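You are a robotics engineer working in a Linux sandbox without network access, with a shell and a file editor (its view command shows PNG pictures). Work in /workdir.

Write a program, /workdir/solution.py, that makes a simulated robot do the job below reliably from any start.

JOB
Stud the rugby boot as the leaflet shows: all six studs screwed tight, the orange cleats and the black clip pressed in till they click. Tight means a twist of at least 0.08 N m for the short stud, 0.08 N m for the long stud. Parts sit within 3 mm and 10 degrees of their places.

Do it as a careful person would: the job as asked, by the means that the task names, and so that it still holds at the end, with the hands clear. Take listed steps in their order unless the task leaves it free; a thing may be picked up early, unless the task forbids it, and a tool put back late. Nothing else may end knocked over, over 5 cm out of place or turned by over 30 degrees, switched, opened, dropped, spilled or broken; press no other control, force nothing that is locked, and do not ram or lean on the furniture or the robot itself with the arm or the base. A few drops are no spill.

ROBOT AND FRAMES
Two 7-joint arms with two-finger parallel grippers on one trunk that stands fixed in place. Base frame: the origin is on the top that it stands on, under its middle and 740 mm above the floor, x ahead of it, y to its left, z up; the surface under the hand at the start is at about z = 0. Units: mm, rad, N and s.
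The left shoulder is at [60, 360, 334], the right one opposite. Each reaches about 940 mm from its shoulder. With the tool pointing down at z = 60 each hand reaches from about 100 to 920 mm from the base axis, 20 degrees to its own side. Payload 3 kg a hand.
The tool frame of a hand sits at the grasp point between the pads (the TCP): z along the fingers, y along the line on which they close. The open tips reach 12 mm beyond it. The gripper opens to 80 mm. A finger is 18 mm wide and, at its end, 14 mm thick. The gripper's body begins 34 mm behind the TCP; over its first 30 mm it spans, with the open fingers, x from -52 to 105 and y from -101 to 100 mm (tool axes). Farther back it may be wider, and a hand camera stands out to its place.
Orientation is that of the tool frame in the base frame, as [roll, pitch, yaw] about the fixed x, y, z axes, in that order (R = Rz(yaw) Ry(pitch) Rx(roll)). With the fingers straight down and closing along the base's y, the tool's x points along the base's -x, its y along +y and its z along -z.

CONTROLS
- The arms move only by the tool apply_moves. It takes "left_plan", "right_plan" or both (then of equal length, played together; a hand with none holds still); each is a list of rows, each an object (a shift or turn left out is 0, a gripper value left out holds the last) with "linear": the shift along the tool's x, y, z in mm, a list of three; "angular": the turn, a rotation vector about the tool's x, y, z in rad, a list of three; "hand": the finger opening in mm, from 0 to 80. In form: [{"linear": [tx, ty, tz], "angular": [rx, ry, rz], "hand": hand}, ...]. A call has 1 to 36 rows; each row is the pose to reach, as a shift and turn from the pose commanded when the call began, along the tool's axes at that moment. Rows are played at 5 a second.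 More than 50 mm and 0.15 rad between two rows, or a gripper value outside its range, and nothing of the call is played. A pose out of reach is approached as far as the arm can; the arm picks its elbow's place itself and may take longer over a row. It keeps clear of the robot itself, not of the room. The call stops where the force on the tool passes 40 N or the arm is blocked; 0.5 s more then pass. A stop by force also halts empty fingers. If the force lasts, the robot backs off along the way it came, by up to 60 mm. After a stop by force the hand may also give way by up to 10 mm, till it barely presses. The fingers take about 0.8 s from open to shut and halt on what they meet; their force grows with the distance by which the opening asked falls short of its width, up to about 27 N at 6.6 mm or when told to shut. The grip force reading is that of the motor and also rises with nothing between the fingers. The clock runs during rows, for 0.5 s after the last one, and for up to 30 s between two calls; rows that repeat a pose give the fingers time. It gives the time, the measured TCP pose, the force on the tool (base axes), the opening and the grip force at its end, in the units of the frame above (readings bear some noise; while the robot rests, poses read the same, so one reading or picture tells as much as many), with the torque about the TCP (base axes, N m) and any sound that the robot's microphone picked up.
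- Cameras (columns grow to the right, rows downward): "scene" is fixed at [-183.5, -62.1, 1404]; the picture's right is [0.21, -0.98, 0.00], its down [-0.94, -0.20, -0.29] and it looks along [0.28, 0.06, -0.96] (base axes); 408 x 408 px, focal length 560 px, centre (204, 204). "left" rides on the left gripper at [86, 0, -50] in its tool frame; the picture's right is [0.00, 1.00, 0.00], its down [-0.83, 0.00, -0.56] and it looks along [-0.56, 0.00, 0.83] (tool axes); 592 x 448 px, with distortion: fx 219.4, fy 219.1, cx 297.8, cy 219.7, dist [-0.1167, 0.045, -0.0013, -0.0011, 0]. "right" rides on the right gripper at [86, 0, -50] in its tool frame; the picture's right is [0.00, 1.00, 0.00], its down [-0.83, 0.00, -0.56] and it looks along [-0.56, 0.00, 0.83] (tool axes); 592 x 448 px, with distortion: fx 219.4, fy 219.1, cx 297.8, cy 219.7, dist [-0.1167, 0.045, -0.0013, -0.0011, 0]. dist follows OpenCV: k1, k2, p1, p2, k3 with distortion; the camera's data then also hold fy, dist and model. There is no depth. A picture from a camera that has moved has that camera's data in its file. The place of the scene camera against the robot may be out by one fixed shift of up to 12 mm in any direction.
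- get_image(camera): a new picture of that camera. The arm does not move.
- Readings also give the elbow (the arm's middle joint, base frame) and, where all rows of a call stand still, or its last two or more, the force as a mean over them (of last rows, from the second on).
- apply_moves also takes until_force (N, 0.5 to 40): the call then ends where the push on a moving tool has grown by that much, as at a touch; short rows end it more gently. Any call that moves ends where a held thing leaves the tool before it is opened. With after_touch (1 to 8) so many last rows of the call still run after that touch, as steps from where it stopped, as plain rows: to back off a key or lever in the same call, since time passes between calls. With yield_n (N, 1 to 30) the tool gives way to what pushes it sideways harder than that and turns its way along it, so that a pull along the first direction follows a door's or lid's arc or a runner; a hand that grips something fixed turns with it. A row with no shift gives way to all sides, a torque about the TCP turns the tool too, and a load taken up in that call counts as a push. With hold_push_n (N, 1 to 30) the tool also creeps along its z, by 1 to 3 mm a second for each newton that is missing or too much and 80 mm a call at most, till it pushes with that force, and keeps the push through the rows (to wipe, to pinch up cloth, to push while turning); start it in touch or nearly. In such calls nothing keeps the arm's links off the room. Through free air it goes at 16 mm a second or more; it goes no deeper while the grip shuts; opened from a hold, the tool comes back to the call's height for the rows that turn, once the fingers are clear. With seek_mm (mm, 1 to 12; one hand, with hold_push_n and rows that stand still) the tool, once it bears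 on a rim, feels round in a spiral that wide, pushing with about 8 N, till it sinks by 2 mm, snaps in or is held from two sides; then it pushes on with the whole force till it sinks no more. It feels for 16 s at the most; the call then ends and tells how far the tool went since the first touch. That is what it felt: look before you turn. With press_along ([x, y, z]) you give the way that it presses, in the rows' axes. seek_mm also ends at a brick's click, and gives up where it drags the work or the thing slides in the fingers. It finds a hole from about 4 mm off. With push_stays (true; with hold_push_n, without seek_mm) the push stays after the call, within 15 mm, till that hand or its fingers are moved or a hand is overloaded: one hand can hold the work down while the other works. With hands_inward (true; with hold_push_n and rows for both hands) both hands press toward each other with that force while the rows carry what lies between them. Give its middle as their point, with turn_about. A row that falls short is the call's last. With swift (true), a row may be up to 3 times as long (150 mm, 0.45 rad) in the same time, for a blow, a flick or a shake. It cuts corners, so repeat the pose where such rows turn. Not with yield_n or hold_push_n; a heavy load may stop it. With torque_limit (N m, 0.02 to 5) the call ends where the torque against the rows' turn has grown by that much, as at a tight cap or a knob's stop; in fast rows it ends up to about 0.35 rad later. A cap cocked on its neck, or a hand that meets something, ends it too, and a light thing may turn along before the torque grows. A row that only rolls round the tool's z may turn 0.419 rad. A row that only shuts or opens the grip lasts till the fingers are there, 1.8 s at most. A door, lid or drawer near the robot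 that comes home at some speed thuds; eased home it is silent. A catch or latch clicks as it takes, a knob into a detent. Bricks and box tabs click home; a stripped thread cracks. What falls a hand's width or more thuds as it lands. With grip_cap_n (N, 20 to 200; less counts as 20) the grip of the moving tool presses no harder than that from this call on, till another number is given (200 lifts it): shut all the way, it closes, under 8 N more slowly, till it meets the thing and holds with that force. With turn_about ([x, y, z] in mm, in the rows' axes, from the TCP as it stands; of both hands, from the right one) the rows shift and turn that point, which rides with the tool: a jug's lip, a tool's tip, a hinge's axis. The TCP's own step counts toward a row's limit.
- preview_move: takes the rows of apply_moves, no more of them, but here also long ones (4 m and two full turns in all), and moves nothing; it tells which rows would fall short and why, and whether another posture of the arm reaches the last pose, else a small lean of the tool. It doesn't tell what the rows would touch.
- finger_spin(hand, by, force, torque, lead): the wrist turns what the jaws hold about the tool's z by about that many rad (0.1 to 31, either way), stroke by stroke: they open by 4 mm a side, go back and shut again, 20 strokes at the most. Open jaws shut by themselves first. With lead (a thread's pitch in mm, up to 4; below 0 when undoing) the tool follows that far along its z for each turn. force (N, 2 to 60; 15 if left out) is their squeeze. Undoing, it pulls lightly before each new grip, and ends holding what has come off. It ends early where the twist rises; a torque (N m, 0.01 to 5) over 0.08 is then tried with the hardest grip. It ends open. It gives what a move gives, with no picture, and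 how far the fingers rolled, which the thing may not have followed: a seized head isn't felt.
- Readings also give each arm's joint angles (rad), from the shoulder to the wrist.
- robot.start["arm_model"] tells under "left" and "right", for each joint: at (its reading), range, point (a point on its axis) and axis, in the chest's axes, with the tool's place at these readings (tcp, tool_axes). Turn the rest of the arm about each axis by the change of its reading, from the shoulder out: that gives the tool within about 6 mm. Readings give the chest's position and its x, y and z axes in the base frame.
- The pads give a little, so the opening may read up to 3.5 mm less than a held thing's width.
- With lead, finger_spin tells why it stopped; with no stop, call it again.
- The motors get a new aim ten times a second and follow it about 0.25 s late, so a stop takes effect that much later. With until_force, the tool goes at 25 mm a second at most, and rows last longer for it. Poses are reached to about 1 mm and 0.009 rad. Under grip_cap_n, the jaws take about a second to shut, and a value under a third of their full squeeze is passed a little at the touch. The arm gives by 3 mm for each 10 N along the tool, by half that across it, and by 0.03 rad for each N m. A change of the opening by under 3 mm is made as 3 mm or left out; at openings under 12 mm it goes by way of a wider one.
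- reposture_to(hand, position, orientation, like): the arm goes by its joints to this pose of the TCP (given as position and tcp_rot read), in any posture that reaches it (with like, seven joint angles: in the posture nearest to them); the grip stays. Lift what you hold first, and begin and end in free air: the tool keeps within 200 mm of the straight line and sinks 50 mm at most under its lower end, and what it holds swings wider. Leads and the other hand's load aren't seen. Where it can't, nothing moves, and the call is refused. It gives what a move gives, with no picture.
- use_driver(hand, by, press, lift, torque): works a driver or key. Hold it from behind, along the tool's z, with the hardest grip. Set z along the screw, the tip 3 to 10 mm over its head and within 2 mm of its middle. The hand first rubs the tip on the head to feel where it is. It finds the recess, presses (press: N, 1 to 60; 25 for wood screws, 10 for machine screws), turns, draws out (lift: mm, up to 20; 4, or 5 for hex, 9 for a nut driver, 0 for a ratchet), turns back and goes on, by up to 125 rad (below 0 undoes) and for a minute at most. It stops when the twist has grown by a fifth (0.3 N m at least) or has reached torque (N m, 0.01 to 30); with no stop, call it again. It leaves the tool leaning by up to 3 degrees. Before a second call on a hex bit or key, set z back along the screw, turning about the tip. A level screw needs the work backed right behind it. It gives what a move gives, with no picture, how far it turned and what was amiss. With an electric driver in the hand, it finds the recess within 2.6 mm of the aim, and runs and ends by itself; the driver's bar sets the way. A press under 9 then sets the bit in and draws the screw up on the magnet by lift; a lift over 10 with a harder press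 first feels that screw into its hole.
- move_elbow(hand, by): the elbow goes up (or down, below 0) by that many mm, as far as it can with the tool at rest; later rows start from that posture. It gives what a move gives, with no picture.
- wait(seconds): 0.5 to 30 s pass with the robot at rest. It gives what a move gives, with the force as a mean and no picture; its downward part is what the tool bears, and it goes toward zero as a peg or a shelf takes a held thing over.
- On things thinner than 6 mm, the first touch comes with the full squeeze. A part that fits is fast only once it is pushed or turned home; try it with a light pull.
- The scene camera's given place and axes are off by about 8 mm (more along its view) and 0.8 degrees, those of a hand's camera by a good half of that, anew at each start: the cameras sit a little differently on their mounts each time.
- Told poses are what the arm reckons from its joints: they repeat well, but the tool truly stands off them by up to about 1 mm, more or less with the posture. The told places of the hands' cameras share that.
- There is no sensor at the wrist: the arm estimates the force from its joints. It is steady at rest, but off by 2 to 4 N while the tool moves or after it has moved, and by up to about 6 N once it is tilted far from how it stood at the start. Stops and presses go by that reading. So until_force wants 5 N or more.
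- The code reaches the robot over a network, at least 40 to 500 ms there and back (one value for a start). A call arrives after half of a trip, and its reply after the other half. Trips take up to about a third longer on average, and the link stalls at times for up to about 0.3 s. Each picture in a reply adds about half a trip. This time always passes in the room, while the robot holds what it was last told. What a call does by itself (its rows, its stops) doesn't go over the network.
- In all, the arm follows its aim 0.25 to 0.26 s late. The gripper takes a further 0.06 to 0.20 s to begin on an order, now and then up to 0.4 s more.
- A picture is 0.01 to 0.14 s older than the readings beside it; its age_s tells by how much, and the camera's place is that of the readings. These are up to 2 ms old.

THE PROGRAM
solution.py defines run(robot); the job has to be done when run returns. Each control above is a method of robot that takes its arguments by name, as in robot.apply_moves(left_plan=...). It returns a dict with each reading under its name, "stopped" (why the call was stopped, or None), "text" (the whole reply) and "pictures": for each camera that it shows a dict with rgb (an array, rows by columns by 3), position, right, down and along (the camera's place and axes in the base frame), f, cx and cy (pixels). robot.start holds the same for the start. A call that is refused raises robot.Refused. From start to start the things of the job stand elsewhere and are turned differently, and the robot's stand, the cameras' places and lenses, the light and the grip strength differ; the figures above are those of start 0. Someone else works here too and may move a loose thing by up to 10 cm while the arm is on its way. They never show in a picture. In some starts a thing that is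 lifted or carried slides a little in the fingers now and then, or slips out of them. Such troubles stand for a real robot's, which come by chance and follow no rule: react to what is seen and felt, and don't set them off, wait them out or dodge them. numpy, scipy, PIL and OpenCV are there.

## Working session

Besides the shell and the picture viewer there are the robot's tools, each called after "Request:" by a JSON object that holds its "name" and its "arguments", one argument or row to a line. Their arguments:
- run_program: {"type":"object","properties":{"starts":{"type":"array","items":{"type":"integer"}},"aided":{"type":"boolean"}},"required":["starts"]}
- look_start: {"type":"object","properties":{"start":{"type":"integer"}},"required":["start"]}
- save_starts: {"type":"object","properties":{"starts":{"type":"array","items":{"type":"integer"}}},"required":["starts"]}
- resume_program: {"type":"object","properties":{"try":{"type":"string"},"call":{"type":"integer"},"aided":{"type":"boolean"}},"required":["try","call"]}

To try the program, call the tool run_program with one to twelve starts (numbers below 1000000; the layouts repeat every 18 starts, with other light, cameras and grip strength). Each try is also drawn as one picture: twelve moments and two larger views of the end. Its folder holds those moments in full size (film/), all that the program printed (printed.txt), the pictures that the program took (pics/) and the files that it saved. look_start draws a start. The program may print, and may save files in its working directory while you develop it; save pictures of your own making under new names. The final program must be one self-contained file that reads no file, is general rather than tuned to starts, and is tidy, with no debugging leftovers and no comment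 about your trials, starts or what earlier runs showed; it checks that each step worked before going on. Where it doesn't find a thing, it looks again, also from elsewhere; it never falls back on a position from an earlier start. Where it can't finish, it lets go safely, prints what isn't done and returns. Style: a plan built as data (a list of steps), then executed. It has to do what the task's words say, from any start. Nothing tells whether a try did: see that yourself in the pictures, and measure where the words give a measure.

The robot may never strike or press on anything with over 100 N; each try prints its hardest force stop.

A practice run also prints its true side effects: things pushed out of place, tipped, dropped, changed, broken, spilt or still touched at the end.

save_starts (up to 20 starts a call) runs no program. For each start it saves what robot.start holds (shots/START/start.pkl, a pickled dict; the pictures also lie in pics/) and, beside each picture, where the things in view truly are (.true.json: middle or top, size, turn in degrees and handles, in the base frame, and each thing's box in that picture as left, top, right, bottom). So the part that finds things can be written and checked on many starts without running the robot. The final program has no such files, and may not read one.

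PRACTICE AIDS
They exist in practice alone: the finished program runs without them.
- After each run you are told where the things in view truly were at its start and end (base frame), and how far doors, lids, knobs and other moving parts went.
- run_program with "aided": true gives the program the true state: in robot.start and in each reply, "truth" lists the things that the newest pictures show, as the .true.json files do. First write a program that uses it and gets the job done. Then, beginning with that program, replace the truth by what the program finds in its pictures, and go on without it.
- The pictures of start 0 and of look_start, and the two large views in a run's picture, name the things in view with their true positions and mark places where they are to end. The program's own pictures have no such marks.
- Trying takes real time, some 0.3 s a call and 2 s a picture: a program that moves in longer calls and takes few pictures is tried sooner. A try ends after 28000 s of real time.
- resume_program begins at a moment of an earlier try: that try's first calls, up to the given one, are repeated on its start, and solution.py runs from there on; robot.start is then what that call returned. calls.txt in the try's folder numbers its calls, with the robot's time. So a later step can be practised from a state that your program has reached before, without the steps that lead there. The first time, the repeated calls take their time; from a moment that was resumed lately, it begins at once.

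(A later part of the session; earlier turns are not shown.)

```bash
cd /workdir/dev; cat src/00_head.py src/10_geom.py src/20_kin.py src/30_motion.py src/40_view.py
```

```text
"""Stud the rugby boot: two long studs, four short studs, four cleats, then the clip.

Studs and cleats lie on their sides. One hand pinches a part at its foot, the other takes it over
along its axis and fits it from above. Units are mm, rad and N, in the robot's base frame.
"""
from dataclasses import dataclass, field, replace
from functools import cache, partial
from itertools import islice

import cv2
import numpy as np
from scipy import ndimage
from scipy.optimize import least_squares, minimize
from scipy.spatial import ConvexHull
from scipy.spatial.transform import Rotation

SIDES = ("left", "right")
UP = np.array([0.0, 0.0, 1.0])


class Trouble(Exception):
    """A step did not work; the message says what was seen or felt."""


# ---------------------------------------------------------------- geometry

def vec(*values):
    return np.array(values, float)


def norm(v):
    return np.linalg.norm(v, axis=-1)


def unit(v):
    return v / norm(v)[..., None]


def combinations(*values):
    return [v.ravel() for v in np.meshgrid(*values)]


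def wrap(angle, middle=0.0):
    return (angle - middle + np.pi) % (2 * np.pi) - np.pi + middle


def turn(axis, angle):
    """Rotation matrices about the x (0), y (1) or z (2) axis."""
    angle = np.asarray(angle, float)
    i, j = (axis + 1) % 3, (axis + 2) % 3
    R = np.zeros(angle.shape + (3, 3))
    R[..., axis, axis] = 1
    R[..., i, i] = R[..., j, j] = np.cos(angle)
    R[..., j, i] = np.sin(angle)
    R[..., i, j] = -R[..., j, i]
    return R


def exp_rot(w):
    w = np.asarray(w, float)
    return Rotation.from_rotvec(w.reshape(-1, 3)).as_matrix().reshape(w.shape + (3,))


def log_rot(R):
    return Rotation.from_matrix(R.reshape(-1, 3, 3)).as_rotvec().reshape(R.shape[:-1])


def inv(R):
    return np.swapaxes(R, -1, -2)


def apply(R, v):
    return (R @ np.asarray(v, float)[..., None])[..., 0]


def frame(z, x):
    """The axes whose z is given and whose x lies nearest to the given one."""
    z = unit(np.asarray(z, float))
    x = unit(x - z * np.dot(x, z))
    return np.stack([x, np.cross(z, x), z], 1)


def tool(yaw, pitch=0.0, roll=0.0):
    """Fingers down; at yaw 0 they close along y and the camera is on the robot's side."""
    return turn(2, yaw) @ turn(1, np.pi) @ turn(1, pitch) @ turn(0, roll)


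def heading(v):
    return np.arctan2(v[..., 1], v[..., 0])


def box(centre, half, R=np.eye(3)):
    """A box as five rows: its three axes (as columns), its centre and its half sizes."""
    centre = np.asarray(centre, float)
    out = np.empty(np.broadcast_shapes(centre.shape[:-1], R.shape[:-2]) + (5, 3))
    out[..., :3, :], out[..., 3, :], out[..., 4, :] = R, centre, half
    return out


def span(x, y, z, R=np.eye(3)):
    """A box from its ranges along three axes."""
    lo, hi = np.transpose([x, y, z]).astype(float)
    return box((lo + hi) / 2, (hi - lo) / 2, R)


def top(b):
    return b[3, 2] + np.abs(b[2]) @ b[4]


def placed(boxes, p, R):
    """Boxes (..., k, 5, 3) of a body, put at the poses p (..., 3), R (..., 3, 3)."""
    R = R[..., None, :, :]
    return box(p[..., None, :] + apply(R, boxes[..., 3, :]), boxes[..., 4, :], R @ boxes[..., :3, :])


def box_gaps(a, b, reach=40.0):
    """Least gap, up to reach, from each box of a (..., 5, 3) to the boxes b (k, 5, 3)."""
    shape, a = a.shape[:-2], a.reshape(-1, 5, 3)
    gaps = np.full(len(a), float(reach))
    local = np.einsum("kji,nkj->nki", b[:, :3], a[:, None, 3] - b[:, 3])
    i, k = np.nonzero(norm(np.maximum(np.abs(local) - b[:, 4], 0)) < norm(a[:, 4])[:, None] + reach)
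    C, t, ha, hb = inv(b[k, :3]) @ a[i, :3], local[i, k], a[i, 4], b[k, 4]
    best = np.maximum((np.abs(t) - hb - apply(np.abs(C), ha)).max(1, initial=-np.inf),
                      (np.abs(apply(inv(C), t)) - ha - apply(np.abs(inv(C)), hb)).max(1, initial=-np.inf))
    near = best < reach
    i, C, t, ha, hb, best = (v[near] for v in (i, C, t, ha, hb, best))
    axes = np.cross(np.eye(3)[None, :, None], inv(C)[:, None]).reshape(-1, 9, 3)
    apart = np.abs(apply(axes, t)) - apply(np.abs(axes), hb) - apply(np.abs(axes @ C), ha)
    apart = np.where(norm(axes) > 0.05, apart / np.maximum(norm(axes), 0.05), -np.inf)
    np.minimum.at(gaps, i, np.maximum(best, apart.max(1)))
    return gaps.reshape(shape)


# ---------------------------------------------------------------- the robot's body

SHOULDER = {"left": vec(60, 360, 334), "right": vec(60, -360, 334)}
MIRROR = {"left": -1.0, "right": 1.0}
JOINT_LOW = vec(-2.862, -1.728, -2.862, 0.105, -2.862, -0.576, -3.648)
JOINT_HIGH = vec(2.862, 1.728, 2.862, 3.037, 2.862, 3.124, 2.077)
REST_JOINTS = vec(-0.3, -0.5, 0.0, 2.55, 0.0, 1.092, -0.75)
JOINT_ROOM = 0.06
TIP = 12.0
HAND_BODY = np.array([
    span((-24, 24), (-101, 101), (-60, -34)), span((-32, 32), (-103, 103), (-100, -52)),
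    span((-52, -25), (-19, 19), (-78, -39)), box((93, 0, -60), (12, 14, 13), turn(1, -0.6)),
    box((58, 0, -76), (36, 5, 5), turn(1, -0.5)), span((-45, 45), (-45, 45), (-160, -100)),
    span((-45, 22), (-95, 95), (-138, -100))])
TRUNK = np.array([
    *(box((0, 0, 35), (51, 22, 35), turn(2, k * np.pi / 4)) for k in range(4)), span((-100, 66), (-25, 25), (70, 108)),
    box((-50, 0, 400), (20, 20, 310), turn(1, -0.22)),
    span((-95, 135), (262, 458), (0, 140)), span((-95, 135), (-458, -262), (0, 140)),
    span((-2, 122), (298, 422), (140, 400)), span((-2, 122), (-422, -298), (140, 400))])


def finger_boxes(opening):
    """The two finger ends, then the two finger roots, in the tool frame."""
    return np.stack([box(np.multiply.outer(opening / 2 + y, vec(0, s, 0)) + vec(0, 0, z), half) for y, z, half in
                     ((7.2, 2.5, (8.8, 7.2, 9.5)), (15, -21, (10.5, 11.5, 14))) for s in (1, -1)], -3)


def chain(side, q):
    """Origin and axes of each link, and the TCP, for joint angles q (..., 7)."""
    s = MIRROR[side]
    R = [turn(2, s * q[..., 0])]
    for i in range(1, 7):
        R.append(R[-1] @ (turn(1, q[..., i]) if i % 2 else turn(2, s * q[..., i])))
    shoulder = np.broadcast_to(SHOULDER[side], q.shape[:-1] + (3,))
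    elbow = shoulder + R[2] @ vec(82.5, 0, 316)
    wrist = elbow + R[3] @ vec(-82.5, 0, 384)
    tcp = wrist + R[5] @ vec(-88, 0, 207)
    return [shoulder] * 3 + [elbow, wrist, wrist, tcp], R


def rest_pose(side):
    at, R = chain(side, REST_JOINTS)
    return at[6], R[6]


def foreign(side, things):
    """The things other than the arm's own base."""
    return things[norm(things[:, 3, :2] - SHOULDER[side][:2]) > 60]


def link_boxes(side, q):
    """Boxes round the upper arm, the elbow, the forearm and the wrist."""
    at, R = chain(side, q)
    parts = ((2, (0, 0, 200), (58, 58, 120)), (3, (0, 0, 0), (60, 112, 60)),
             (3, (-82.5, 0, 140), (58, 58, 110)), (4, (0, 0, -70), (56, 56, 120)),
             (4, (0, 85 * MIRROR[side], -70), (48, 45, 120)), (5, (-42, 0, -5), (92, 52, 56)))
    return np.stack([box(at[i] + R[i] @ vec(*c), half, R[i]) for i, c, half in parts], -3)


def track(side, q, p, R):
    """Follow tool paths p (n, m, 3), R (n, m, 3, 3) from joints q with least joint motion.

    Gives the joints along each path and the room left to the joint limits (below 0 if it fails).
    """
    q = np.array(np.broadcast_to(q, (len(p), 7)))
    joints, room = [], np.full(len(p), np.inf)
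    for k in range(p.shape[1]):
        for _ in range(4):
            at, axes = chain(side, q)
            spin = np.stack([A[..., 1] if i % 2 else MIRROR[side] * A[..., 2] for i, A in enumerate(axes)], 1)
            J = np.concatenate([np.cross(spin, at[6][:, None] - np.stack(at, 1)) / 300, spin], 2)
            skew = R[:, k] @ inv(axes[6])
            twist = (skew - inv(skew))[:, (2, 0, 1), (1, 2, 0)] / 2
            error = np.concatenate([(p[:, k] - at[6]) / 300, twist], 1)
            free = np.ones(q.shape)
            for _ in range(2):
                moving = J * free[..., None]
                step = (moving @ np.linalg.solve(inv(moving) @ moving + 1e-4 * np.eye(6), error[..., None]))[..., 0]
                free = np.where(step > 0, q < JOINT_HIGH - JOINT_ROOM, q > JOINT_LOW + JOINT_ROOM) * free
            q = np.clip(q + np.clip(step, -0.6, 0.6), JOINT_LOW + JOINT_ROOM, JOINT_HIGH - JOINT_ROOM)
        joints.append(q)
        limits = np.minimum(q - JOINT_LOW, JOINT_HIGH - q).min(1)
        room = np.minimum(room, np.where((norm(error) < 0.02) & (q[:, 3] > 0.75), limits, -1.0))
    return np.stack(joints, 1), room


def straight(p0, R0, p1, R1, u):
    """Poses at the fractions u of a straight move."""
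    p = p0[..., None, :] + u[:, None] * (p1 - p0)[..., None, :]
    return p, R0[..., None, :, :] @ exp_rot(u[:, None] * log_rot(inv(R0) @ R1)[..., None, :])


def swing(side, wrist, p0, R0, p1, R1, u):
    """Poses at the fractions u of a move round the arm's base that stays in the range of the last joint."""
    def polar(p, R, roll):
        d = p - SHOULDER[side]
        local = turn(2, -heading(d)) @ R
        lean = np.cross(-UP, local[..., 2])
        lean = lean / np.sinc(np.arccos(np.clip(-local[..., 2, 2], -1, 1)) / np.pi)[..., None]
        yaw = wrap(heading(-(exp_rot(-lean) @ local)[..., 0]), -MIRROR[side] * roll)
        return np.stack([norm(d[..., :2]), heading(d), d[..., 2], yaw, lean[..., 0], lean[..., 1]], -1)

    a, b = polar(p0, R0, wrist)[..., None, :], polar(p1, R1, REST_JOINTS[6])[..., None, :]
    r, bearing, z, yaw, lx, ly = np.moveaxis(a + u[:, None] * (b - a), -1, 0)
    p = SHOULDER[side] + np.stack([r * np.cos(bearing), r * np.sin(bearing), z], -1)
    return p, turn(2, bearing) @ exp_rot(np.stack([lx, ly, 0 * lx], -1)) @ tool(yaw)


# ---------------------------------------------------------------- moving the arms

ROW_MM, ROW_RAD, ROWS_PER_CALL = 45.0, 0.14, 20
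TRAVEL_Z = 200.0
HELD_PART = span((-30, 30), (-30, 30), (4, 26))


def fractions(n):
    return np.arange(1, n + 1) / n


class Arm:
    """One arm: keeps the pose last commanded, and turns poses into rows."""

    def __init__(self, rig, side):
        self.rig, self.side = rig, side
        self.opening, self.laden = 80.0, False
        self.camera_fix = np.zeros(6)
        self.p, self.R = self.measured()

    def reading(self, name):
        return np.array(self.rig.last[f"{self.side}_{name}"], float)

    def measured(self):
        return self.reading("position"), Rotation.from_euler("xyz", self.reading("tcp_rot")).as_matrix()

    def joints(self):
        return self.reading("joint angles")

    def gap(self):
        return float(self.reading("finger_gap"))

    def push(self):
        """How hard the tool bears downward."""
        return self.reading("contact_force")[2]

    def resting(self):
        return norm(self.p - rest_pose(self.side)[0]) < 10

    def hand_boxes(self):
        return np.vstack([finger_boxes(max(self.opening, self.gap())), HAND_BODY] + [[HELD_PART]] * self.laden)

    def boxes(self):
        return np.vstack([placed(self.hand_boxes(), *self.measured()), link_boxes(self.side, self.joints())])

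    def rows(self, p, R):
        """Poses as shifts and turns from the commanded one; a turn past half a circle goes on growing."""
        turns = log_rot(self.R.T @ R)
        for before, w in zip(turns, turns[1:]):
            if norm(w - before) > np.pi:
                w *= 1 - 2 * np.pi / norm(w)
        return [{"linear": (self.R.T @ (a - self.p)).tolist(), "angular": w.tolist()} for a, w in zip(p, turns)]

    def call(self, name, **arguments):
        """A control that leaves the tool at a place of its own choosing."""
        reply = self.rig.call(name, **arguments)
        self.p, self.R = self.measured()
        return reply

    def play(self, p, R, opening=None, **options):
        """Pass through the poses, one row each; gives the last reply."""
        for k in range(0, len(p), ROWS_PER_CALL):
            rows = self.rows(p[k:k + ROWS_PER_CALL], R[k:k + ROWS_PER_CALL])
            if opening is not None:
                rows[0]["hand"] = self.opening = float(opening)
            reply = self.rig.call("apply_moves", **{f"{self.side}_plan": rows}, **options)
            self.p, self.R = p[k + len(rows) - 1], R[k + len(rows) - 1]
            if reply["stopped"] or "hold_push_n" in options or norm(self.measured()[0] - self.p) > 12:
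                self.p, self.R = self.measured()
                break
        return reply

    def line(self, p, R=None, step=ROW_MM, rest=0, **options):
        """A straight move with at most step mm to the row, and rest rows of standing still."""
        R = self.R if R is None else R
        n = int(np.ceil(max(norm(p - self.p) / step, norm(log_rot(self.R.T @ R)) / ROW_RAD, 1)))
        return self.play(*straight(self.p, self.R, p, R, np.r_[fractions(n), np.ones(rest)]), **options)

    def settle(self, p, R=None, step=ROW_MM, within=0.45, **options):
        """A straight move through free air, corrected by the readings till it is close."""
        R = self.R if R is None else R
        reply = self.line(p, R, step, **options)
        for _ in range(3):
            at, axes = self.measured()
            if reply["stopped"] or norm(at - p) > 6:
                raise Trouble(f"the {self.side} hand stopped {norm(at - p):.0f} mm short ({reply['stopped']})")
            if norm(at - p) < within and norm(log_rot(axes.T @ R)) < 0.012:
                break
            self.p, self.R = (self.p + at) / 2 if norm(self.p - at) < 0.8 else at, axes
            reply = self.line(p, R)

    def grip(self, opening):
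        if abs(opening - self.opening) >= 3:
            self.line(self.p, opening=opening)

    def routes(self, p, R, obstacles):
        """Clear routes to a pose, shortest first."""
        p0, R0, q0 = self.p, self.R, self.joints()
        hand = self.hand_boxes()
        margin = min(8.0, box_gaps(placed(hand, np.array([p0, p]), np.array([R0, R])), obstacles).min() - 0.5)
        outs, ins = (self.ways_up(a, A, hand, obstacles, margin) for a, A in ((p0, R0), (p, R)))
        corners = np.array([[p0, *a, *b[::-1], p] for a in outs for b in ins])
        corners = corners[np.argsort(norm(np.diff(corners, axis=1)).sum(1))]
        for batch in np.array_split(corners, np.arange(6, len(corners), 12)):
            ps, Rs = self.through(batch, R0, R, (3, 4, 16, 4, 3))
            q, room = track(self.side, q0, ps, Rs)
            for k in np.flatnonzero(room > 0):
                if (box_gaps(placed(hand, ps[k], Rs[k]), obstacles).min() >= margin
                        and box_gaps(link_boxes(self.side, q[k]), foreign(self.side, obstacles)).min() > 0):
                    yield self.paced(batch[k], R0, R)

    def ways_up(self, p, R, hand, obstacles, margin):
        """Pairs of corners that lead clear from a pose up to the height for travel."""
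        outward = unit((p - SHOULDER[self.side]) * vec(1, 1, 0))
        ways = [(p, p)]
        for first in (p - R[:, 2] * 50, p - R[:, 2] * 110, p + UP * 50, p + UP * 110):
            for aside in (0 * UP, outward * 70, outward * 140, vec(-70, 0, 0)):
                for z in (TRAVEL_Z, TRAVEL_Z + 110):
                    if p[2] < z - 10:
                        low = p + (first - p) * min(1, (z - p[2]) / max(first[2] - p[2], 1))
                        ways.append((low, low + aside + UP * (z - low[2])))
        ways = np.unique(np.round(ways, 6), axis=0)
        u = fractions(8)[:, None, None]
        along = np.concatenate([p + u * (ways[:, 0] - p), ways[:, 0] + u * (ways[:, 1] - ways[:, 0])])
        ways = ways[box_gaps(placed(hand, along, R), obstacles).min((0, 2)) >= margin]
        return ways[np.argsort(norm(ways[:, 0] - p) + norm(ways[:, 1] - ways[:, 0]))]

    def through(self, corners, R0, R1, counts):
        """Poses along routes (n, 6, 3): two straight legs, a swing and two straight legs."""
        A, B = (np.broadcast_to(R, (len(corners), 3, 3)) for R in (R0, R1))
        legs = straight, straight, partial(swing, self.side, self.joints()[6]), straight, straight
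        poses = [leg(corners[:, k], A if k < 3 else B, corners[:, k + 1], A if k < 2 else B, fractions(n))
                 for k, (leg, n) in enumerate(zip(legs, counts)) if n]
        return [np.concatenate(part, 1) for part in zip(*poses)]

    def paced(self, corners, R0, R1):
        """One route as rows within the robot's limits."""
        p, R = swing(self.side, self.joints()[6], corners[2], R0, corners[3], R1, np.linspace(0, 1, 41))
        counts = np.ceil(norm(np.diff(corners, axis=0)) / ROW_MM - 1e-3).astype(int)
        counts[2] = np.ceil(40 * max(norm(np.diff(p, axis=0)).max() / ROW_MM,
                                     norm(log_rot(inv(R[:-1]) @ R[1:])).max() / ROW_RAD, 1e-3))
        return [part[0] for part in self.through(corners[None], R0, R1, counts)]

    def in_reach(self, p, R):
        keep = np.unique(np.linspace(0, len(p) - 1, 36).round().astype(int))
        reply = self.rig.robot.preview_move(**{f"{self.side}_plan": self.rows(p[keep], R[keep])})
        return "fall short" not in reply["text"]

    def reach(self, p, R, onward=None, ignore=None):
        """Go to a pose by a clear route, if there is one and a further point can be reached from there."""
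        for ps, Rs in islice(self.routes(p, R, self.rig.obstacles(self, ignore)), 3):
            further = [] if onward is None else [(p + onward) / 2, onward]
            if self.in_reach(np.array([*ps, *further]), np.array([*Rs, *[R] * len(further)])):
                reply = self.play(ps, Rs)
                if not reply["stopped"] and 3 < norm(self.measured()[0] - p) < 25:
                    reply = self.line(p, R, rest=2)
                short = norm(self.measured()[0] - p)
                if reply["stopped"] or short > 6:
                    self.p, self.R = self.measured()
                    raise Trouble(f"the {self.side} hand stopped {short:.0f} mm short on its way ({reply['stopped']})")
                return True
        return False

    def travel(self, p, R, onward=None):
        """Go to a pose, if need be by way of the rest pose."""
        if not (self.reach(p, R, onward) or self.retire() and self.reach(p, R, onward)):
            raise Trouble(f"no clear route for the {self.side} hand to {np.round(p)}")

    def retire(self):
        """Go out of the other arm's way and into the usual posture; tells whether that took a move."""
        if self.resting():
            return False
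        p, R = rest_pose(self.side)
        if not self.reach(p, R):
            self.line(self.p + UP * max(TRAVEL_Z + 110 - self.p[2], 0), until_force=15)
        if not self.resting() or np.abs(self.joints() - REST_JOINTS).max() > 0.3:
            self.call("reposture_to", hand=self.side, position=p.tolist(), like=REST_JOINTS.tolist(),
                      orientation=Rotation.from_matrix(R).as_euler("xyz").tolist())
        return True


# ---------------------------------------------------------------- pictures

CAMERA_AT = vec(86, 0, -50)
CAMERA_AXES = frame(vec(-0.56, 0, 0.83), vec(0, 1, 0))


class View:
    """A hand camera's picture, with the pose of the hand that took it."""

    def __init__(self, picture, arm):
        p, R = arm.measured()
        self.side, self.rgb = arm.side, picture["rgb"].astype(np.float32)
        self.fingers = placed(arm.hand_boxes()[:4], p, R)
        self.focal, self.centre = vec(picture["f"], picture["fy"]), vec(picture["cx"], picture["cy"])
        self.dist = vec(*picture["dist"])
        self.told = p + R @ CAMERA_AT, R @ CAMERA_AXES
        self.correct(arm.camera_fix)

    def correct(self, fix):
        """Allow for the camera's shift (mm) and turn (0.01 rad) on its mount."""
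        self.p, self.R = self.told[0] + self.told[1] @ fix[:3], self.told[1] @ exp_rot(fix[3:] / 100)

    def project(self, points):
        X = (points - self.p) @ self.R
        xy = np.clip(X[..., :2] / np.maximum(X[..., 2:], 1e-3), -4, 4)
        k1, k2, p1, p2, k3 = self.dist
        r2, cross = (xy * xy).sum(-1, keepdims=True), 2 * xy.prod(-1, keepdims=True)
        bent = xy * (1 + r2 * (k1 + r2 * (k2 + r2 * k3))) + cross * vec(p1, p2) + (r2 + 2 * xy * xy) * vec(p2, p1)
        return bent * self.focal + self.centre

    def shows(self, points):
        """Whether points lie in the picture, clear of the hand itself."""
        u, v = np.moveaxis(self.project(points), -1, 0)
        inside = (u > 3) & (u < self.rgb.shape[1] - 4) & (v > 3) & (v < 0.87 * self.rgb.shape[0])
        return inside & ~hidden(self.p, points, self.fingers, 3.0)

    def sample(self, points):
        """Colours at a grid of points (rows, columns, 3)."""
        uv = self.project(points).astype(np.float32)
        return np.maximum(cv2.remap(self.rgb, uv, None, cv2.INTER_CUBIC, borderMode=cv2.BORDER_REPLICATE), 0)


def hidden(eye, points, boxes, grow=0.0):
    """Whether one of the boxes lies between the eye and each point."""
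    blocked = np.zeros(points.shape[:-1], bool)
    for b in boxes:
        start, way = (eye - b[3]) @ b[:3], (points - eye) @ b[:3] + 1e-9
        middle, half = -start / way, (b[4] + grow) / np.abs(way)
        blocked |= np.maximum((middle - half).max(-1), 0) < np.minimum((middle + half).min(-1), 1)
    return blocked


def grid(origin, R, half_x, half_y, pitch):
    """Points of the plane through origin along the x (rows) and y (columns) of R."""
    x, y = (np.arange(-round(h / pitch), round(h / pitch) + 1) * pitch for h in (half_x, half_y))
    return origin + x[:, None, None] * R[:, 0] + y[None, :, None] * R[:, 1]


def tones(rgb):
    """Brightness, redness and yellowness, all as logarithms, so that shade alters only the first."""
    r, g, b = np.moveaxis(np.log(rgb + 8), -1, 0)
    return np.stack([(r + g + b) / 3, r - g, g - b], -1)


def stadium(half_length, radius, n=32):
    """Points and outward normals of a slot's outline along y (a circle if half_length is 0)."""
    angle = (np.arange(n) + 0.5) * 2 * np.pi / n
    normals = np.stack([np.cos(angle), np.sin(angle), 0 * angle], 1)
    points = normals * radius + np.sign(normals) * vec(0, half_length, 0)
    sides = [(vec(s * radius, y, 0), vec(s, 0, 0)) for s in (1, -1)
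             for y in np.linspace(-half_length, half_length, int(half_length * 1.5))]
    return np.array([*points, *(s[0] for s in sides)]), np.array([*normals, *(s[1] for s in sides)])
```

```bash
cd /workdir/dev; cat src/45_boot.py src/50_parts.py src/60_scene.py src/62_find.py
```

```text
# ---------------------------------------------------------------- the boot

@dataclass(eq=False)
class Place:
    """A socket or slot: the part that it takes, and its mouth in the boot's frame (heel toward +y)."""
    kind: str
    at: np.ndarray


PLACES = [Place(kind, vec(*at)) for kind, at in (
    ("long stud", (20.8, 96.5, -3.9)), ("long stud", (-21.4, 96.6, -4.0)),
    ("short stud", (31.2, -29.5, 3.0)), ("short stud", (-30.0, -29.5, 3.0)),
    ("short stud", (26.6, -73.5, 3.0)), ("short stud", (-30.9, -73.4, 3.0)),
    ("cleat", (23.6, 57.3, -2.7)), ("cleat", (-23.2, 57.3, -2.7)),
    ("cleat", (-0.7, -51.5, 3.0)), ("cleat", (-4.7, -101.5, 1.3)),
    ("clip", (2.2, 12.1, 1.4)))]
MOUTHS = {"long stud": (0.0, 4.5), "short stud": (0.0, 4.5), "cleat": (4.5, 2.7), "clip": (13.3, 2.7)}
SOLE_Z = 123.0


def boot_axes(pose):
    """Origin and axes of the boot from x, y, z (mm) and roll, pitch, yaw (0.01 rad)."""
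    return pose[:3], turn(2, pose[5] / 100) @ turn(1, pose[4] / 100) @ turn(0, pose[3] / 100)


def mouth_scores(view, points, pitch):
    """For each kind of place, how much each point of a grid on the sole looks like its mouth."""
    tone = tones(view.sample(points))
    dark = (tone[..., 0] - 2 * tone[..., 2]).astype(np.float32)
    shown, scores = view.shows(points), {}
    for kind, (half_length, radius) in MOUTHS.items():
        x, y, _ = np.moveaxis(grid(np.zeros(3), np.eye(3), radius + 4, half_length + radius + 4, pitch), -1, 0)
        out = np.hypot(x, np.maximum(np.abs(y) - half_length, 0))
        pattern = np.clip((out - radius) / max(pitch, 1), -0.5, 0.5) + np.clip((out - 2.4) / max(pitch, 1), -0.5, 0.5)
        pad = [(n // 2, n // 2) for n in pattern.shape]
        score = cv2.matchTemplate(np.pad(dark, pad, "edge"), pattern.astype(np.float32), cv2.TM_CCOEFF_NORMED)
        scores[kind] = np.maximum(score, 0) ** 2 * shown
    return scores


def match_sole(views, pose, places, reach, turns, pitch):
    """The boot's pose, within reach of a guess, at which the given places show best, and how well."""
    origin, R = boot_axes(pose)
    n, spare = round(reach / pitch), round(115 / pitch)
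    points = grid(origin, R, (n + spare) * pitch, (n + spare) * pitch, pitch)
    each = [mouth_scores(view, points, pitch) for view in views]
    loose = np.ones((2 * round(2 / pitch) + 1,) * 2, np.uint8)
    scores = {kind: np.mean([cv2.GaussianBlur(cv2.dilate(s[kind], loose), None, 1) for s in each], 0) for kind in MOUTHS}
    far = norm(grid(np.zeros(3), np.eye(3), n * pitch, n * pitch, pitch)) / reach
    found = []
    for angle in turns:
        corners = np.round(apply(turn(2, angle), [place.at for place in places])[:, :2] / pitch).astype(int) + spare
        total = np.mean([scores[place.kind][i:i + 2 * n + 1, j:j + 2 * n + 1]
                         for place, (i, j) in zip(places, corners)], 0) - 0.03 * far - 0.1 * abs(angle)
        i, j = np.unravel_index(total.argmax(), total.shape)
        found.append((total[i, j], np.r_[points[i + spare, j + spare], pose[3:5], pose[5] + 100 * angle]))
    return max(found, key=lambda f: f[0])[::-1]


def trace_mouth(view, pose, place):
    """Pixels on the outline of a place's mouth, or None if it does not show clearly."""
    origin, R = boot_axes(pose)
    patch = grid(origin + R @ place.at, R, 12, 24, 0.5)
    score = mouth_scores(view, patch, 0.5)[place.kind][15:-15, 39:-39]
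    middle = patch[15:-15, 39:-39][np.unravel_index(score.argmax(), score.shape)]
    outline, normals = (v @ R.T for v in stadium(*MOUTHS[place.kind]))
    if score.max() < 0.35 or not view.shows(middle + outline).all():
        return None
    steps = np.arange(-2.0, 2.01, 0.1)
    for reach in (1.3, 0.8):
        tone = tones(view.sample(middle + outline[:, None] + normals[:, None] * steps[:, None])) * vec(1, 0, -2)
        slope = ndimage.gaussian_filter1d(tone, 2.5, axis=1, order=1)
        edge = np.maximum(slope.sum(-1), 0) if place.kind in ("cleat", "clip") else norm(slope)
        offsets = steps[(edge * (np.abs(steps) < reach)).argmax(1)]
        A = np.c_[normals @ R[:, :2], np.ones(len(normals)), (outline @ R[:, 1]) * (normals @ R[:, 0]) / 10]
        A[:, 3] *= MOUTHS[place.kind][0] > 0
        fit = least_squares(lambda x: A @ x - offsets, np.zeros(4), loss="cauchy", f_scale=0.2)
        middle = middle + R[:, :2] @ fit.x[:2]
    if np.median(np.abs(fit.fun)) > 0.3:
        return None
    along = (R[:, 1] + R[:, 0] * fit.x[3] / 10) * MOUTHS[place.kind][0] / 2
    return view.project(np.array([middle - along, middle + along]))


def fit_boot(sightings, pose, fix=None):
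    """The boot's pose, and given a first fix also the camera's mount, from (view, place, pixels)."""
    views = {view for view, _, _ in sightings} if fix is not None else ()

    def errors(x):
        origin, R = boot_axes(x[:6])
        for view in views:
            view.correct(x[6:])
        ends = [view.project(origin + (place.at + np.outer((-0.5, 0.5), (0, MOUTHS[place.kind][0], 0))) @ R.T) - uv
                for view, place, uv in sightings]
        level = np.r_[x[2] - SOLE_Z, x[3:5]] * (vec(1.2, 0.3, 0.3) if views else 0.3 if len(sightings) > 5 else 2.0)
        return np.r_[np.ravel(ends), level, (x[:6] - pose) * 0.01, x[6:] * vec(0.05, 0.05, 0.05, 0.3, 0.3, 0.3)]

    x = least_squares(errors, np.r_[pose, np.zeros(6) if fix is None else fix], loss="soft_l1", f_scale=0.5).x
    misses = np.abs(errors(x)[:4 * len(sightings)]).reshape(-1, 4).max(1, initial=0)
    return x[:6], x[6:], [sighting for sighting, miss in zip(sightings, misses) if miss < 2.0]


def sight_boot(view, pose, places):
    """Find the given places in one view, starting near a pose; gives the new pose and the sightings."""
    pose, _ = match_sole([view], pose, places, 24, np.radians(np.arange(-10, 11)), 1.0)
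    for _ in range(2):
        traces = [(view, place, trace_mouth(view, pose, place)) for place in places]
        pose, _, sightings = fit_boot([trace for trace in traces if trace[2] is not None], pose)
    return pose, sightings


# ---------------------------------------------------------------- the parts

def rings(*levels, n=16):
    """Corners of a convex piece from (z, half length along x, radius) levels."""
    angle = (np.arange(n) + 0.5) * 2 * np.pi / n
    x, y = np.cos(angle) / np.cos(np.pi / n), np.sin(angle) / np.cos(np.pi / n)
    return np.vstack([np.stack([r * x + h * np.sign(x), r * y, z + 0 * x], 1) for z, h, r in levels])


@dataclass(frozen=True)
class Shape:
    """A kind of part. Its origin is the middle of its seat; z runs from its foot to its head.

    rests gives the ways in which it can lie, each as its tilt (degrees) and the height of its origin.
    """
    foot: np.ndarray
    body: tuple
    rests: dict
    foot_width: float
    grip_width: float

    @property
    def corners(self):
        return np.vstack([self.foot, *self.body])

    @property
    def ready(self):
        """The rest from which the part can be taken for fitting."""
        return next(iter(self.rests))


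def stud_shape(*head):
    body = rings((0, 0, 8.7), (1.5, 0, 8.7)), rings((1.5, 0, 8), (6, 0, 8), (10, 0, 8), n=6), rings((10, 0, 6.8), *head)
    rests = {"lying": (90, 8.0), "leaning": (41, 5.6), "upright": (0, 5.0)}
    return Shape(rings((-5, 0, 2.5), (0, 0, 2.5)), body, rests, 5, 16)


SHAPES = {
    "long stud": stud_shape((20, 0, 4.9), (21.7, 0, 3)),
    "short stud": stud_shape((15, 0, 5.2), (17, 0, 3)),
    "cleat": Shape(rings((-5, 4.5, 2.4), (0, 4.5, 2.4)), (rings((0, 6, 6), (8, 6, 5.5), (15, 4.5, 4.5)),),
                   {"lying": (95, 6.1), "upright": (0, 5.0), "inverted": (180, 15.0)}, 14, 12),
    "clip": Shape(rings((-5, 13.3, 2.4), (0, 13.3, 2.4)), (rings((0, 16.5, 10.5), (8, 16.5, 10.5), (10, 16.5, 9)),),
                  {"upright": (0, 5.0), "leaning": (31, 5.5), "lying": (90, 10.5)}, 5, 21)}


@dataclass(eq=False)
class Part:
    """A loose part: how it rests, where its middle is, and the way that its foot points (rad)."""
    kind: str
    rest: str
    xy: np.ndarray
    yaw: float
    floor: float = 0.0
    seen_by: str = None
    staged: bool = False
    failures: int = 0

    def pose(self):
        return resting_pose(self.kind, self.rest, self.xy, self.yaw, self.floor)

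    def corners(self):
        p, R = self.pose()
        return p + SHAPES[self.kind].corners @ R.T

    def middle(self):
        return np.r_[self.xy, self.floor + 7]

    def box(self):
        R = turn(2, self.yaw)
        local = self.corners() @ R
        return box(R @ (local.max(0) + local.min(0)) / 2, np.ptp(local, axis=0) / 2, R)


def resting_pose(kind, rest, xy, yaw, floor=0.0):
    """Poses of a part at rest with its middle over xy (..., 2)."""
    tilt, height = SHAPES[kind].rests[rest]
    tilted = turn(2, -np.pi / 2) @ turn(0, np.radians(tilt))
    corners = SHAPES[kind].corners @ tilted.T
    offset = np.r_[-(corners.max(0) + corners.min(0))[:2] / 2, floor + height]
    return np.asarray(xy) @ np.eye(2, 3) + apply(turn(2, yaw), offset), turn(2, yaw) @ tilted


# ---------------------------------------------------------------- what is known of the table

TABLE = span((-200, 1000), (-1000, 1000), (-50, 0))
JIG = np.array([span((-47, 44), (-128, 128), (0, 12)), span((-28, 28), (14, 114), (12, 36)),
                span((-40, 40), (-100, -72), (12, 86))])
BOOT = np.array([span((-43, 45), (-100, 0), (-43, 4)), span((-32, 30), (-124, -100), (-40, 3)),
                 span((-34, 34), (0, 110), (-28, 2)), span((-25, 25), (110, 123), (-60, -3)),
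                 span((-31, 31), (-50, 110), (-43, -28)), span((-27, 27), (-40, 110), (-62, -43)),
                 span((-23, 23), (-10, 112), (-92, -62))])
LEAFLET_LEAN = np.radians(29)
LEAFLET = box(turn(1, LEAFLET_LEAN) @ vec(40, 0, 149), (40, 290, 150), turn(1, LEAFLET_LEAN))


@dataclass
class Scene:
    boot: np.ndarray = None
    jig: np.ndarray = None
    leaflet: tuple = None
    leaflet_slid: bool = False
    bins: list = field(default_factory=list)
    parts: list = field(default_factory=list)
    fitted: list = field(default_factory=list)
    flats: list = field(default_factory=list)

    def free_places(self):
        return [place for place in PLACES if place not in self.fitted]

    def mouth(self, place):
        origin, R = boot_axes(self.boot)
        return origin + R @ place.at

    def jig_boxes(self):
        return placed(JIG, self.jig[:3] * vec(1, 1, 0), turn(2, self.jig[5] / 100))

    def floor(self, xy):
        """The height of what a part lies on at this point."""
        under = [b for b in (self.jig_boxes()[0], *self.flats) if (np.abs((xy - b[3, :2]) @ b[:2, :2]) < b[4, :2] - 1).all()]
        return max(map(top, under), default=0.0)

    def tall_things(self):
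        """Boxes round all that a hand's body could meet, but for the table."""
        things = [TRUNK, np.reshape(self.bins, (-1, 5, 3))]
        if self.leaflet is not None:
            things.append(placed(LEAFLET[None], *self.leaflet))
        if self.boot is not None:
            heads = [box(place.at + UP * 11, (10, 13, 11)) for place in self.fitted]
            things.append(placed(np.array([*BOOT, *heads]), *boot_axes(self.boot)))
            things.append(self.jig_boxes())
        return np.vstack(things)

    def solids(self):
        return np.array([*self.tall_things(), *self.flats])

    def things(self, but=None):
        return np.array([*self.solids(), *(part.box() for part in self.parts if part is not but)])

    def open_spots(self, but):
        """Points of the bare table round the boot."""
        x, y = combinations(np.arange(150, self.jig[0] + 120, 25), self.jig[1] + np.arange(-350, 351, 25))
        gaps = box_gaps(box(np.c_[x, y, 0 * x + 10], (20, 20, 10)), self.things(but))
        return np.c_[x, y][gaps > 12]


# ---------------------------------------------------------------- finding things on the table

COARSE = 2.0
HOLDER_HEIGHT, SHEET_HEIGHT, BIN_HEIGHT = 16.0, 4.0, 135.0


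def blurred(image, mm, pitch):
    return cv2.GaussianBlur(image.astype(np.float32), None, mm / pitch)


def likeness(kind, colour):
    """For colours relative to the table's: about 0 on the table, lit or shaded, and about 1 on a kind of thing."""
    r, g, b = np.moveaxis(colour, -1, 0)
    grey = (r + g + b) / 3 + 1e-6
    neutral = (b - r) / grey / 0.3
    return {"long stud": (r - g - 2.5 * np.maximum(g - b, 0)) / grey / 1.7,
            "cleat": np.min([(r - b) / 1.3, (g - b) / 0.35, (r - g) / 0.5], 0) / grey,
            "clip": np.minimum((1 - grey) / 0.7, 1 + 0.6 * neutral) * (b > r - 0.1),
            "short stud": (neutral + 1.5 * np.maximum(grey - 1, 0)) * (r < 1.25 * g),
            "flat": neutral * (g < 1.15 * b), "bin": (g - b) / grey * (r < 1.4 * g)}[kind]


def locate_leaflet(views, boot):
    """Middle of the leaflet's foot edge and its axes: the leaning plane on which the views agree best."""
    def axes(x):
        return boot[:3] * vec(1, 1, 0) + vec(x[0], 0, 0), turn(2, x[1] / 100)

    def disagreement(x, pitch):
        foot, R = axes(x)
        face = R @ turn(1, LEAFLET_LEAN - np.pi / 2)
        points = grid(foot + 75 * face[:, 0], face, 65, 170, pitch)
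        prints = []
        for view in views:
            shade = tones(view.sample(points))[..., 0]
            shade = ndimage.gaussian_filter(shade, 0.8) - ndimage.gaussian_filter(shade, 4)
            prints.append(np.tanh(6 * shade) * view.shows(points))
        power = np.square(prints).sum()
        return (power - np.square(np.sum(prints, 0)).sum()) / power

    guess = min(((reach, angle) for reach in range(100, 260, 6) for angle in range(-16, 17, 4)),
                key=lambda x: disagreement(x, 5.0))
    fit = minimize(disagreement, guess, (2.5,), "Nelder-Mead",
                   options={"initial_simplex": guess + np.eye(3, 2) * 2.5, "xatol": 0.2, "fatol": 1})
    return axes(fit.x), -fit.fun


class TableMap:
    """The table's top as seen in several views, in colours relative to its own."""

    def __init__(self, views, scene):
        self.points = grid(vec(scene.jig[0] / 2 + 125, scene.jig[1], 0), np.eye(3), scene.jig[0] / 2 + 125, 560, COARSE)
        screens = np.array([thing for thing in replace(scene, bins=[]).tall_things() if top(thing) > 20])
        self.layers = []
        for view in views:
            shown = view.shows(self.points + 8 * UP) & ~hidden(view.p, self.points + 8 * UP, screens, 4.0)
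            weight = shown * (view.p[2] / norm(self.points - view.p) ** 2 * 300) ** 3
            if weight.any():
                table = np.median(view.sample(self.points)[weight > 0.2 * weight.max()], 0)
                self.layers.append((view, table + 4, weight))
        self.seen = sum(weight for _, _, weight in self.layers) > 0

    def likeness(self, kind, *heights):
        """How much an upright thing over each point looks like the kind at all of these heights."""
        each = [np.min([likeness(kind, (view.sample(self.points + z * UP) + 4) / table) for z in heights], 0)
                for view, table, _ in self.layers]
        return np.average(each, 0, [weight + 1e-9 for _, _, weight in self.layers]) * self.seen

    def covered(self, boxes, grow):
        inside = [(np.abs((self.points - b[3]) @ b[:3]) < b[4] + grow)[..., :2].all(-1) for b in boxes]
        return np.any([np.zeros_like(self.seen), *inside], 0)

    def blocks(self, mask, height):
        """Boxes round the large, solid patches of a mask; height is a function of their area."""
        mask = ndimage.binary_opening(ndimage.binary_fill_holes(mask), np.hypot(*np.mgrid[-9:10, -9:10]) < 9.5)
        labels, count = ndimage.label(mask)
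        for patch in (self.points[labels == k + 1, :2] for k in range(count)):
            centre, size, angle = cv2.minAreaRect(patch.astype(np.float32))
            if len(patch) * COARSE ** 2 > 0.6 * np.prod(size):
                z = height(np.prod(size)) / 2
                yield box((*centre, z), (size[0] / 2 + 1, size[1] / 2 + 1, z), turn(2, np.radians(angle)))

    def bins(self):
        return [box(b[3], b[4] + vec(12, 12, 0), b[:3])
                for b in self.blocks(blurred(self.likeness("bin", 0), 6, COARSE) > 0.3, lambda area: BIN_HEIGHT)]

    def flats(self, scene):
        grey = blurred(self.likeness("flat", 0, HOLDER_HEIGHT), 1, COARSE) * ~self.covered(scene.jig_boxes(), 3)
        level = max(np.median(grey[grey > 0.4]) / 2, 0.3) if (grey > 0.4).any() else 0.4
        return list(self.blocks(grey > level, lambda area: HOLDER_HEIGHT if 8000 < area < 17000 else SHEET_HEIGHT))

    def parts(self, scene, least):
        """The loose parts that show at least so well, most distinct first, with rough poses."""
        found = []
        plain = ~self.covered([*scene.jig_boxes(), *scene.flats], 4)
        for kind, size in (("long stud", 4), ("cleat", 4), ("clip", 7), ("short stud", 4)):
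            like = np.clip(self.likeness(kind, 8), -0.3, 1.3)
            if kind in ("clip", "short stud"):
                like = np.minimum(like, self.likeness("flat", 8) * 1.5)
                around = blurred(like * plain * self.seen, 30, COARSE) / (blurred(plain * self.seen, 30, COARSE) + 1e-3)
                like = (like - np.maximum(around, 0)) * plain * self.seen
            peaks = blurred(like, size, COARSE) * ~self.covered(scene.bins, 0)
            for i, j in np.argwhere((peaks > least) & (peaks == ndimage.maximum_filter(peaks, 3 * size - 1))):
                near = norm(self.points - self.points[i, j]) < 4.5 * size
                xy, weights = self.points[near, :2], np.maximum(like[near] - peaks[i, j] / 2, 1e-6)
                axis = np.linalg.eigh(np.cov(xy.T, aweights=weights))[1][:, int("stud" in kind)]
                part = Part(kind, SHAPES[kind].ready, np.average(xy, 0, weights), heading(axis))
                if not any(box_gaps(part.box(), other.box()[None]) < -6 for _, other in found):
                    found.append((peaks[i, j], replace(part, floor=scene.floor(part.xy))))
        return [part for _, part in sorted(found, key=lambda f: -f[0])]
```

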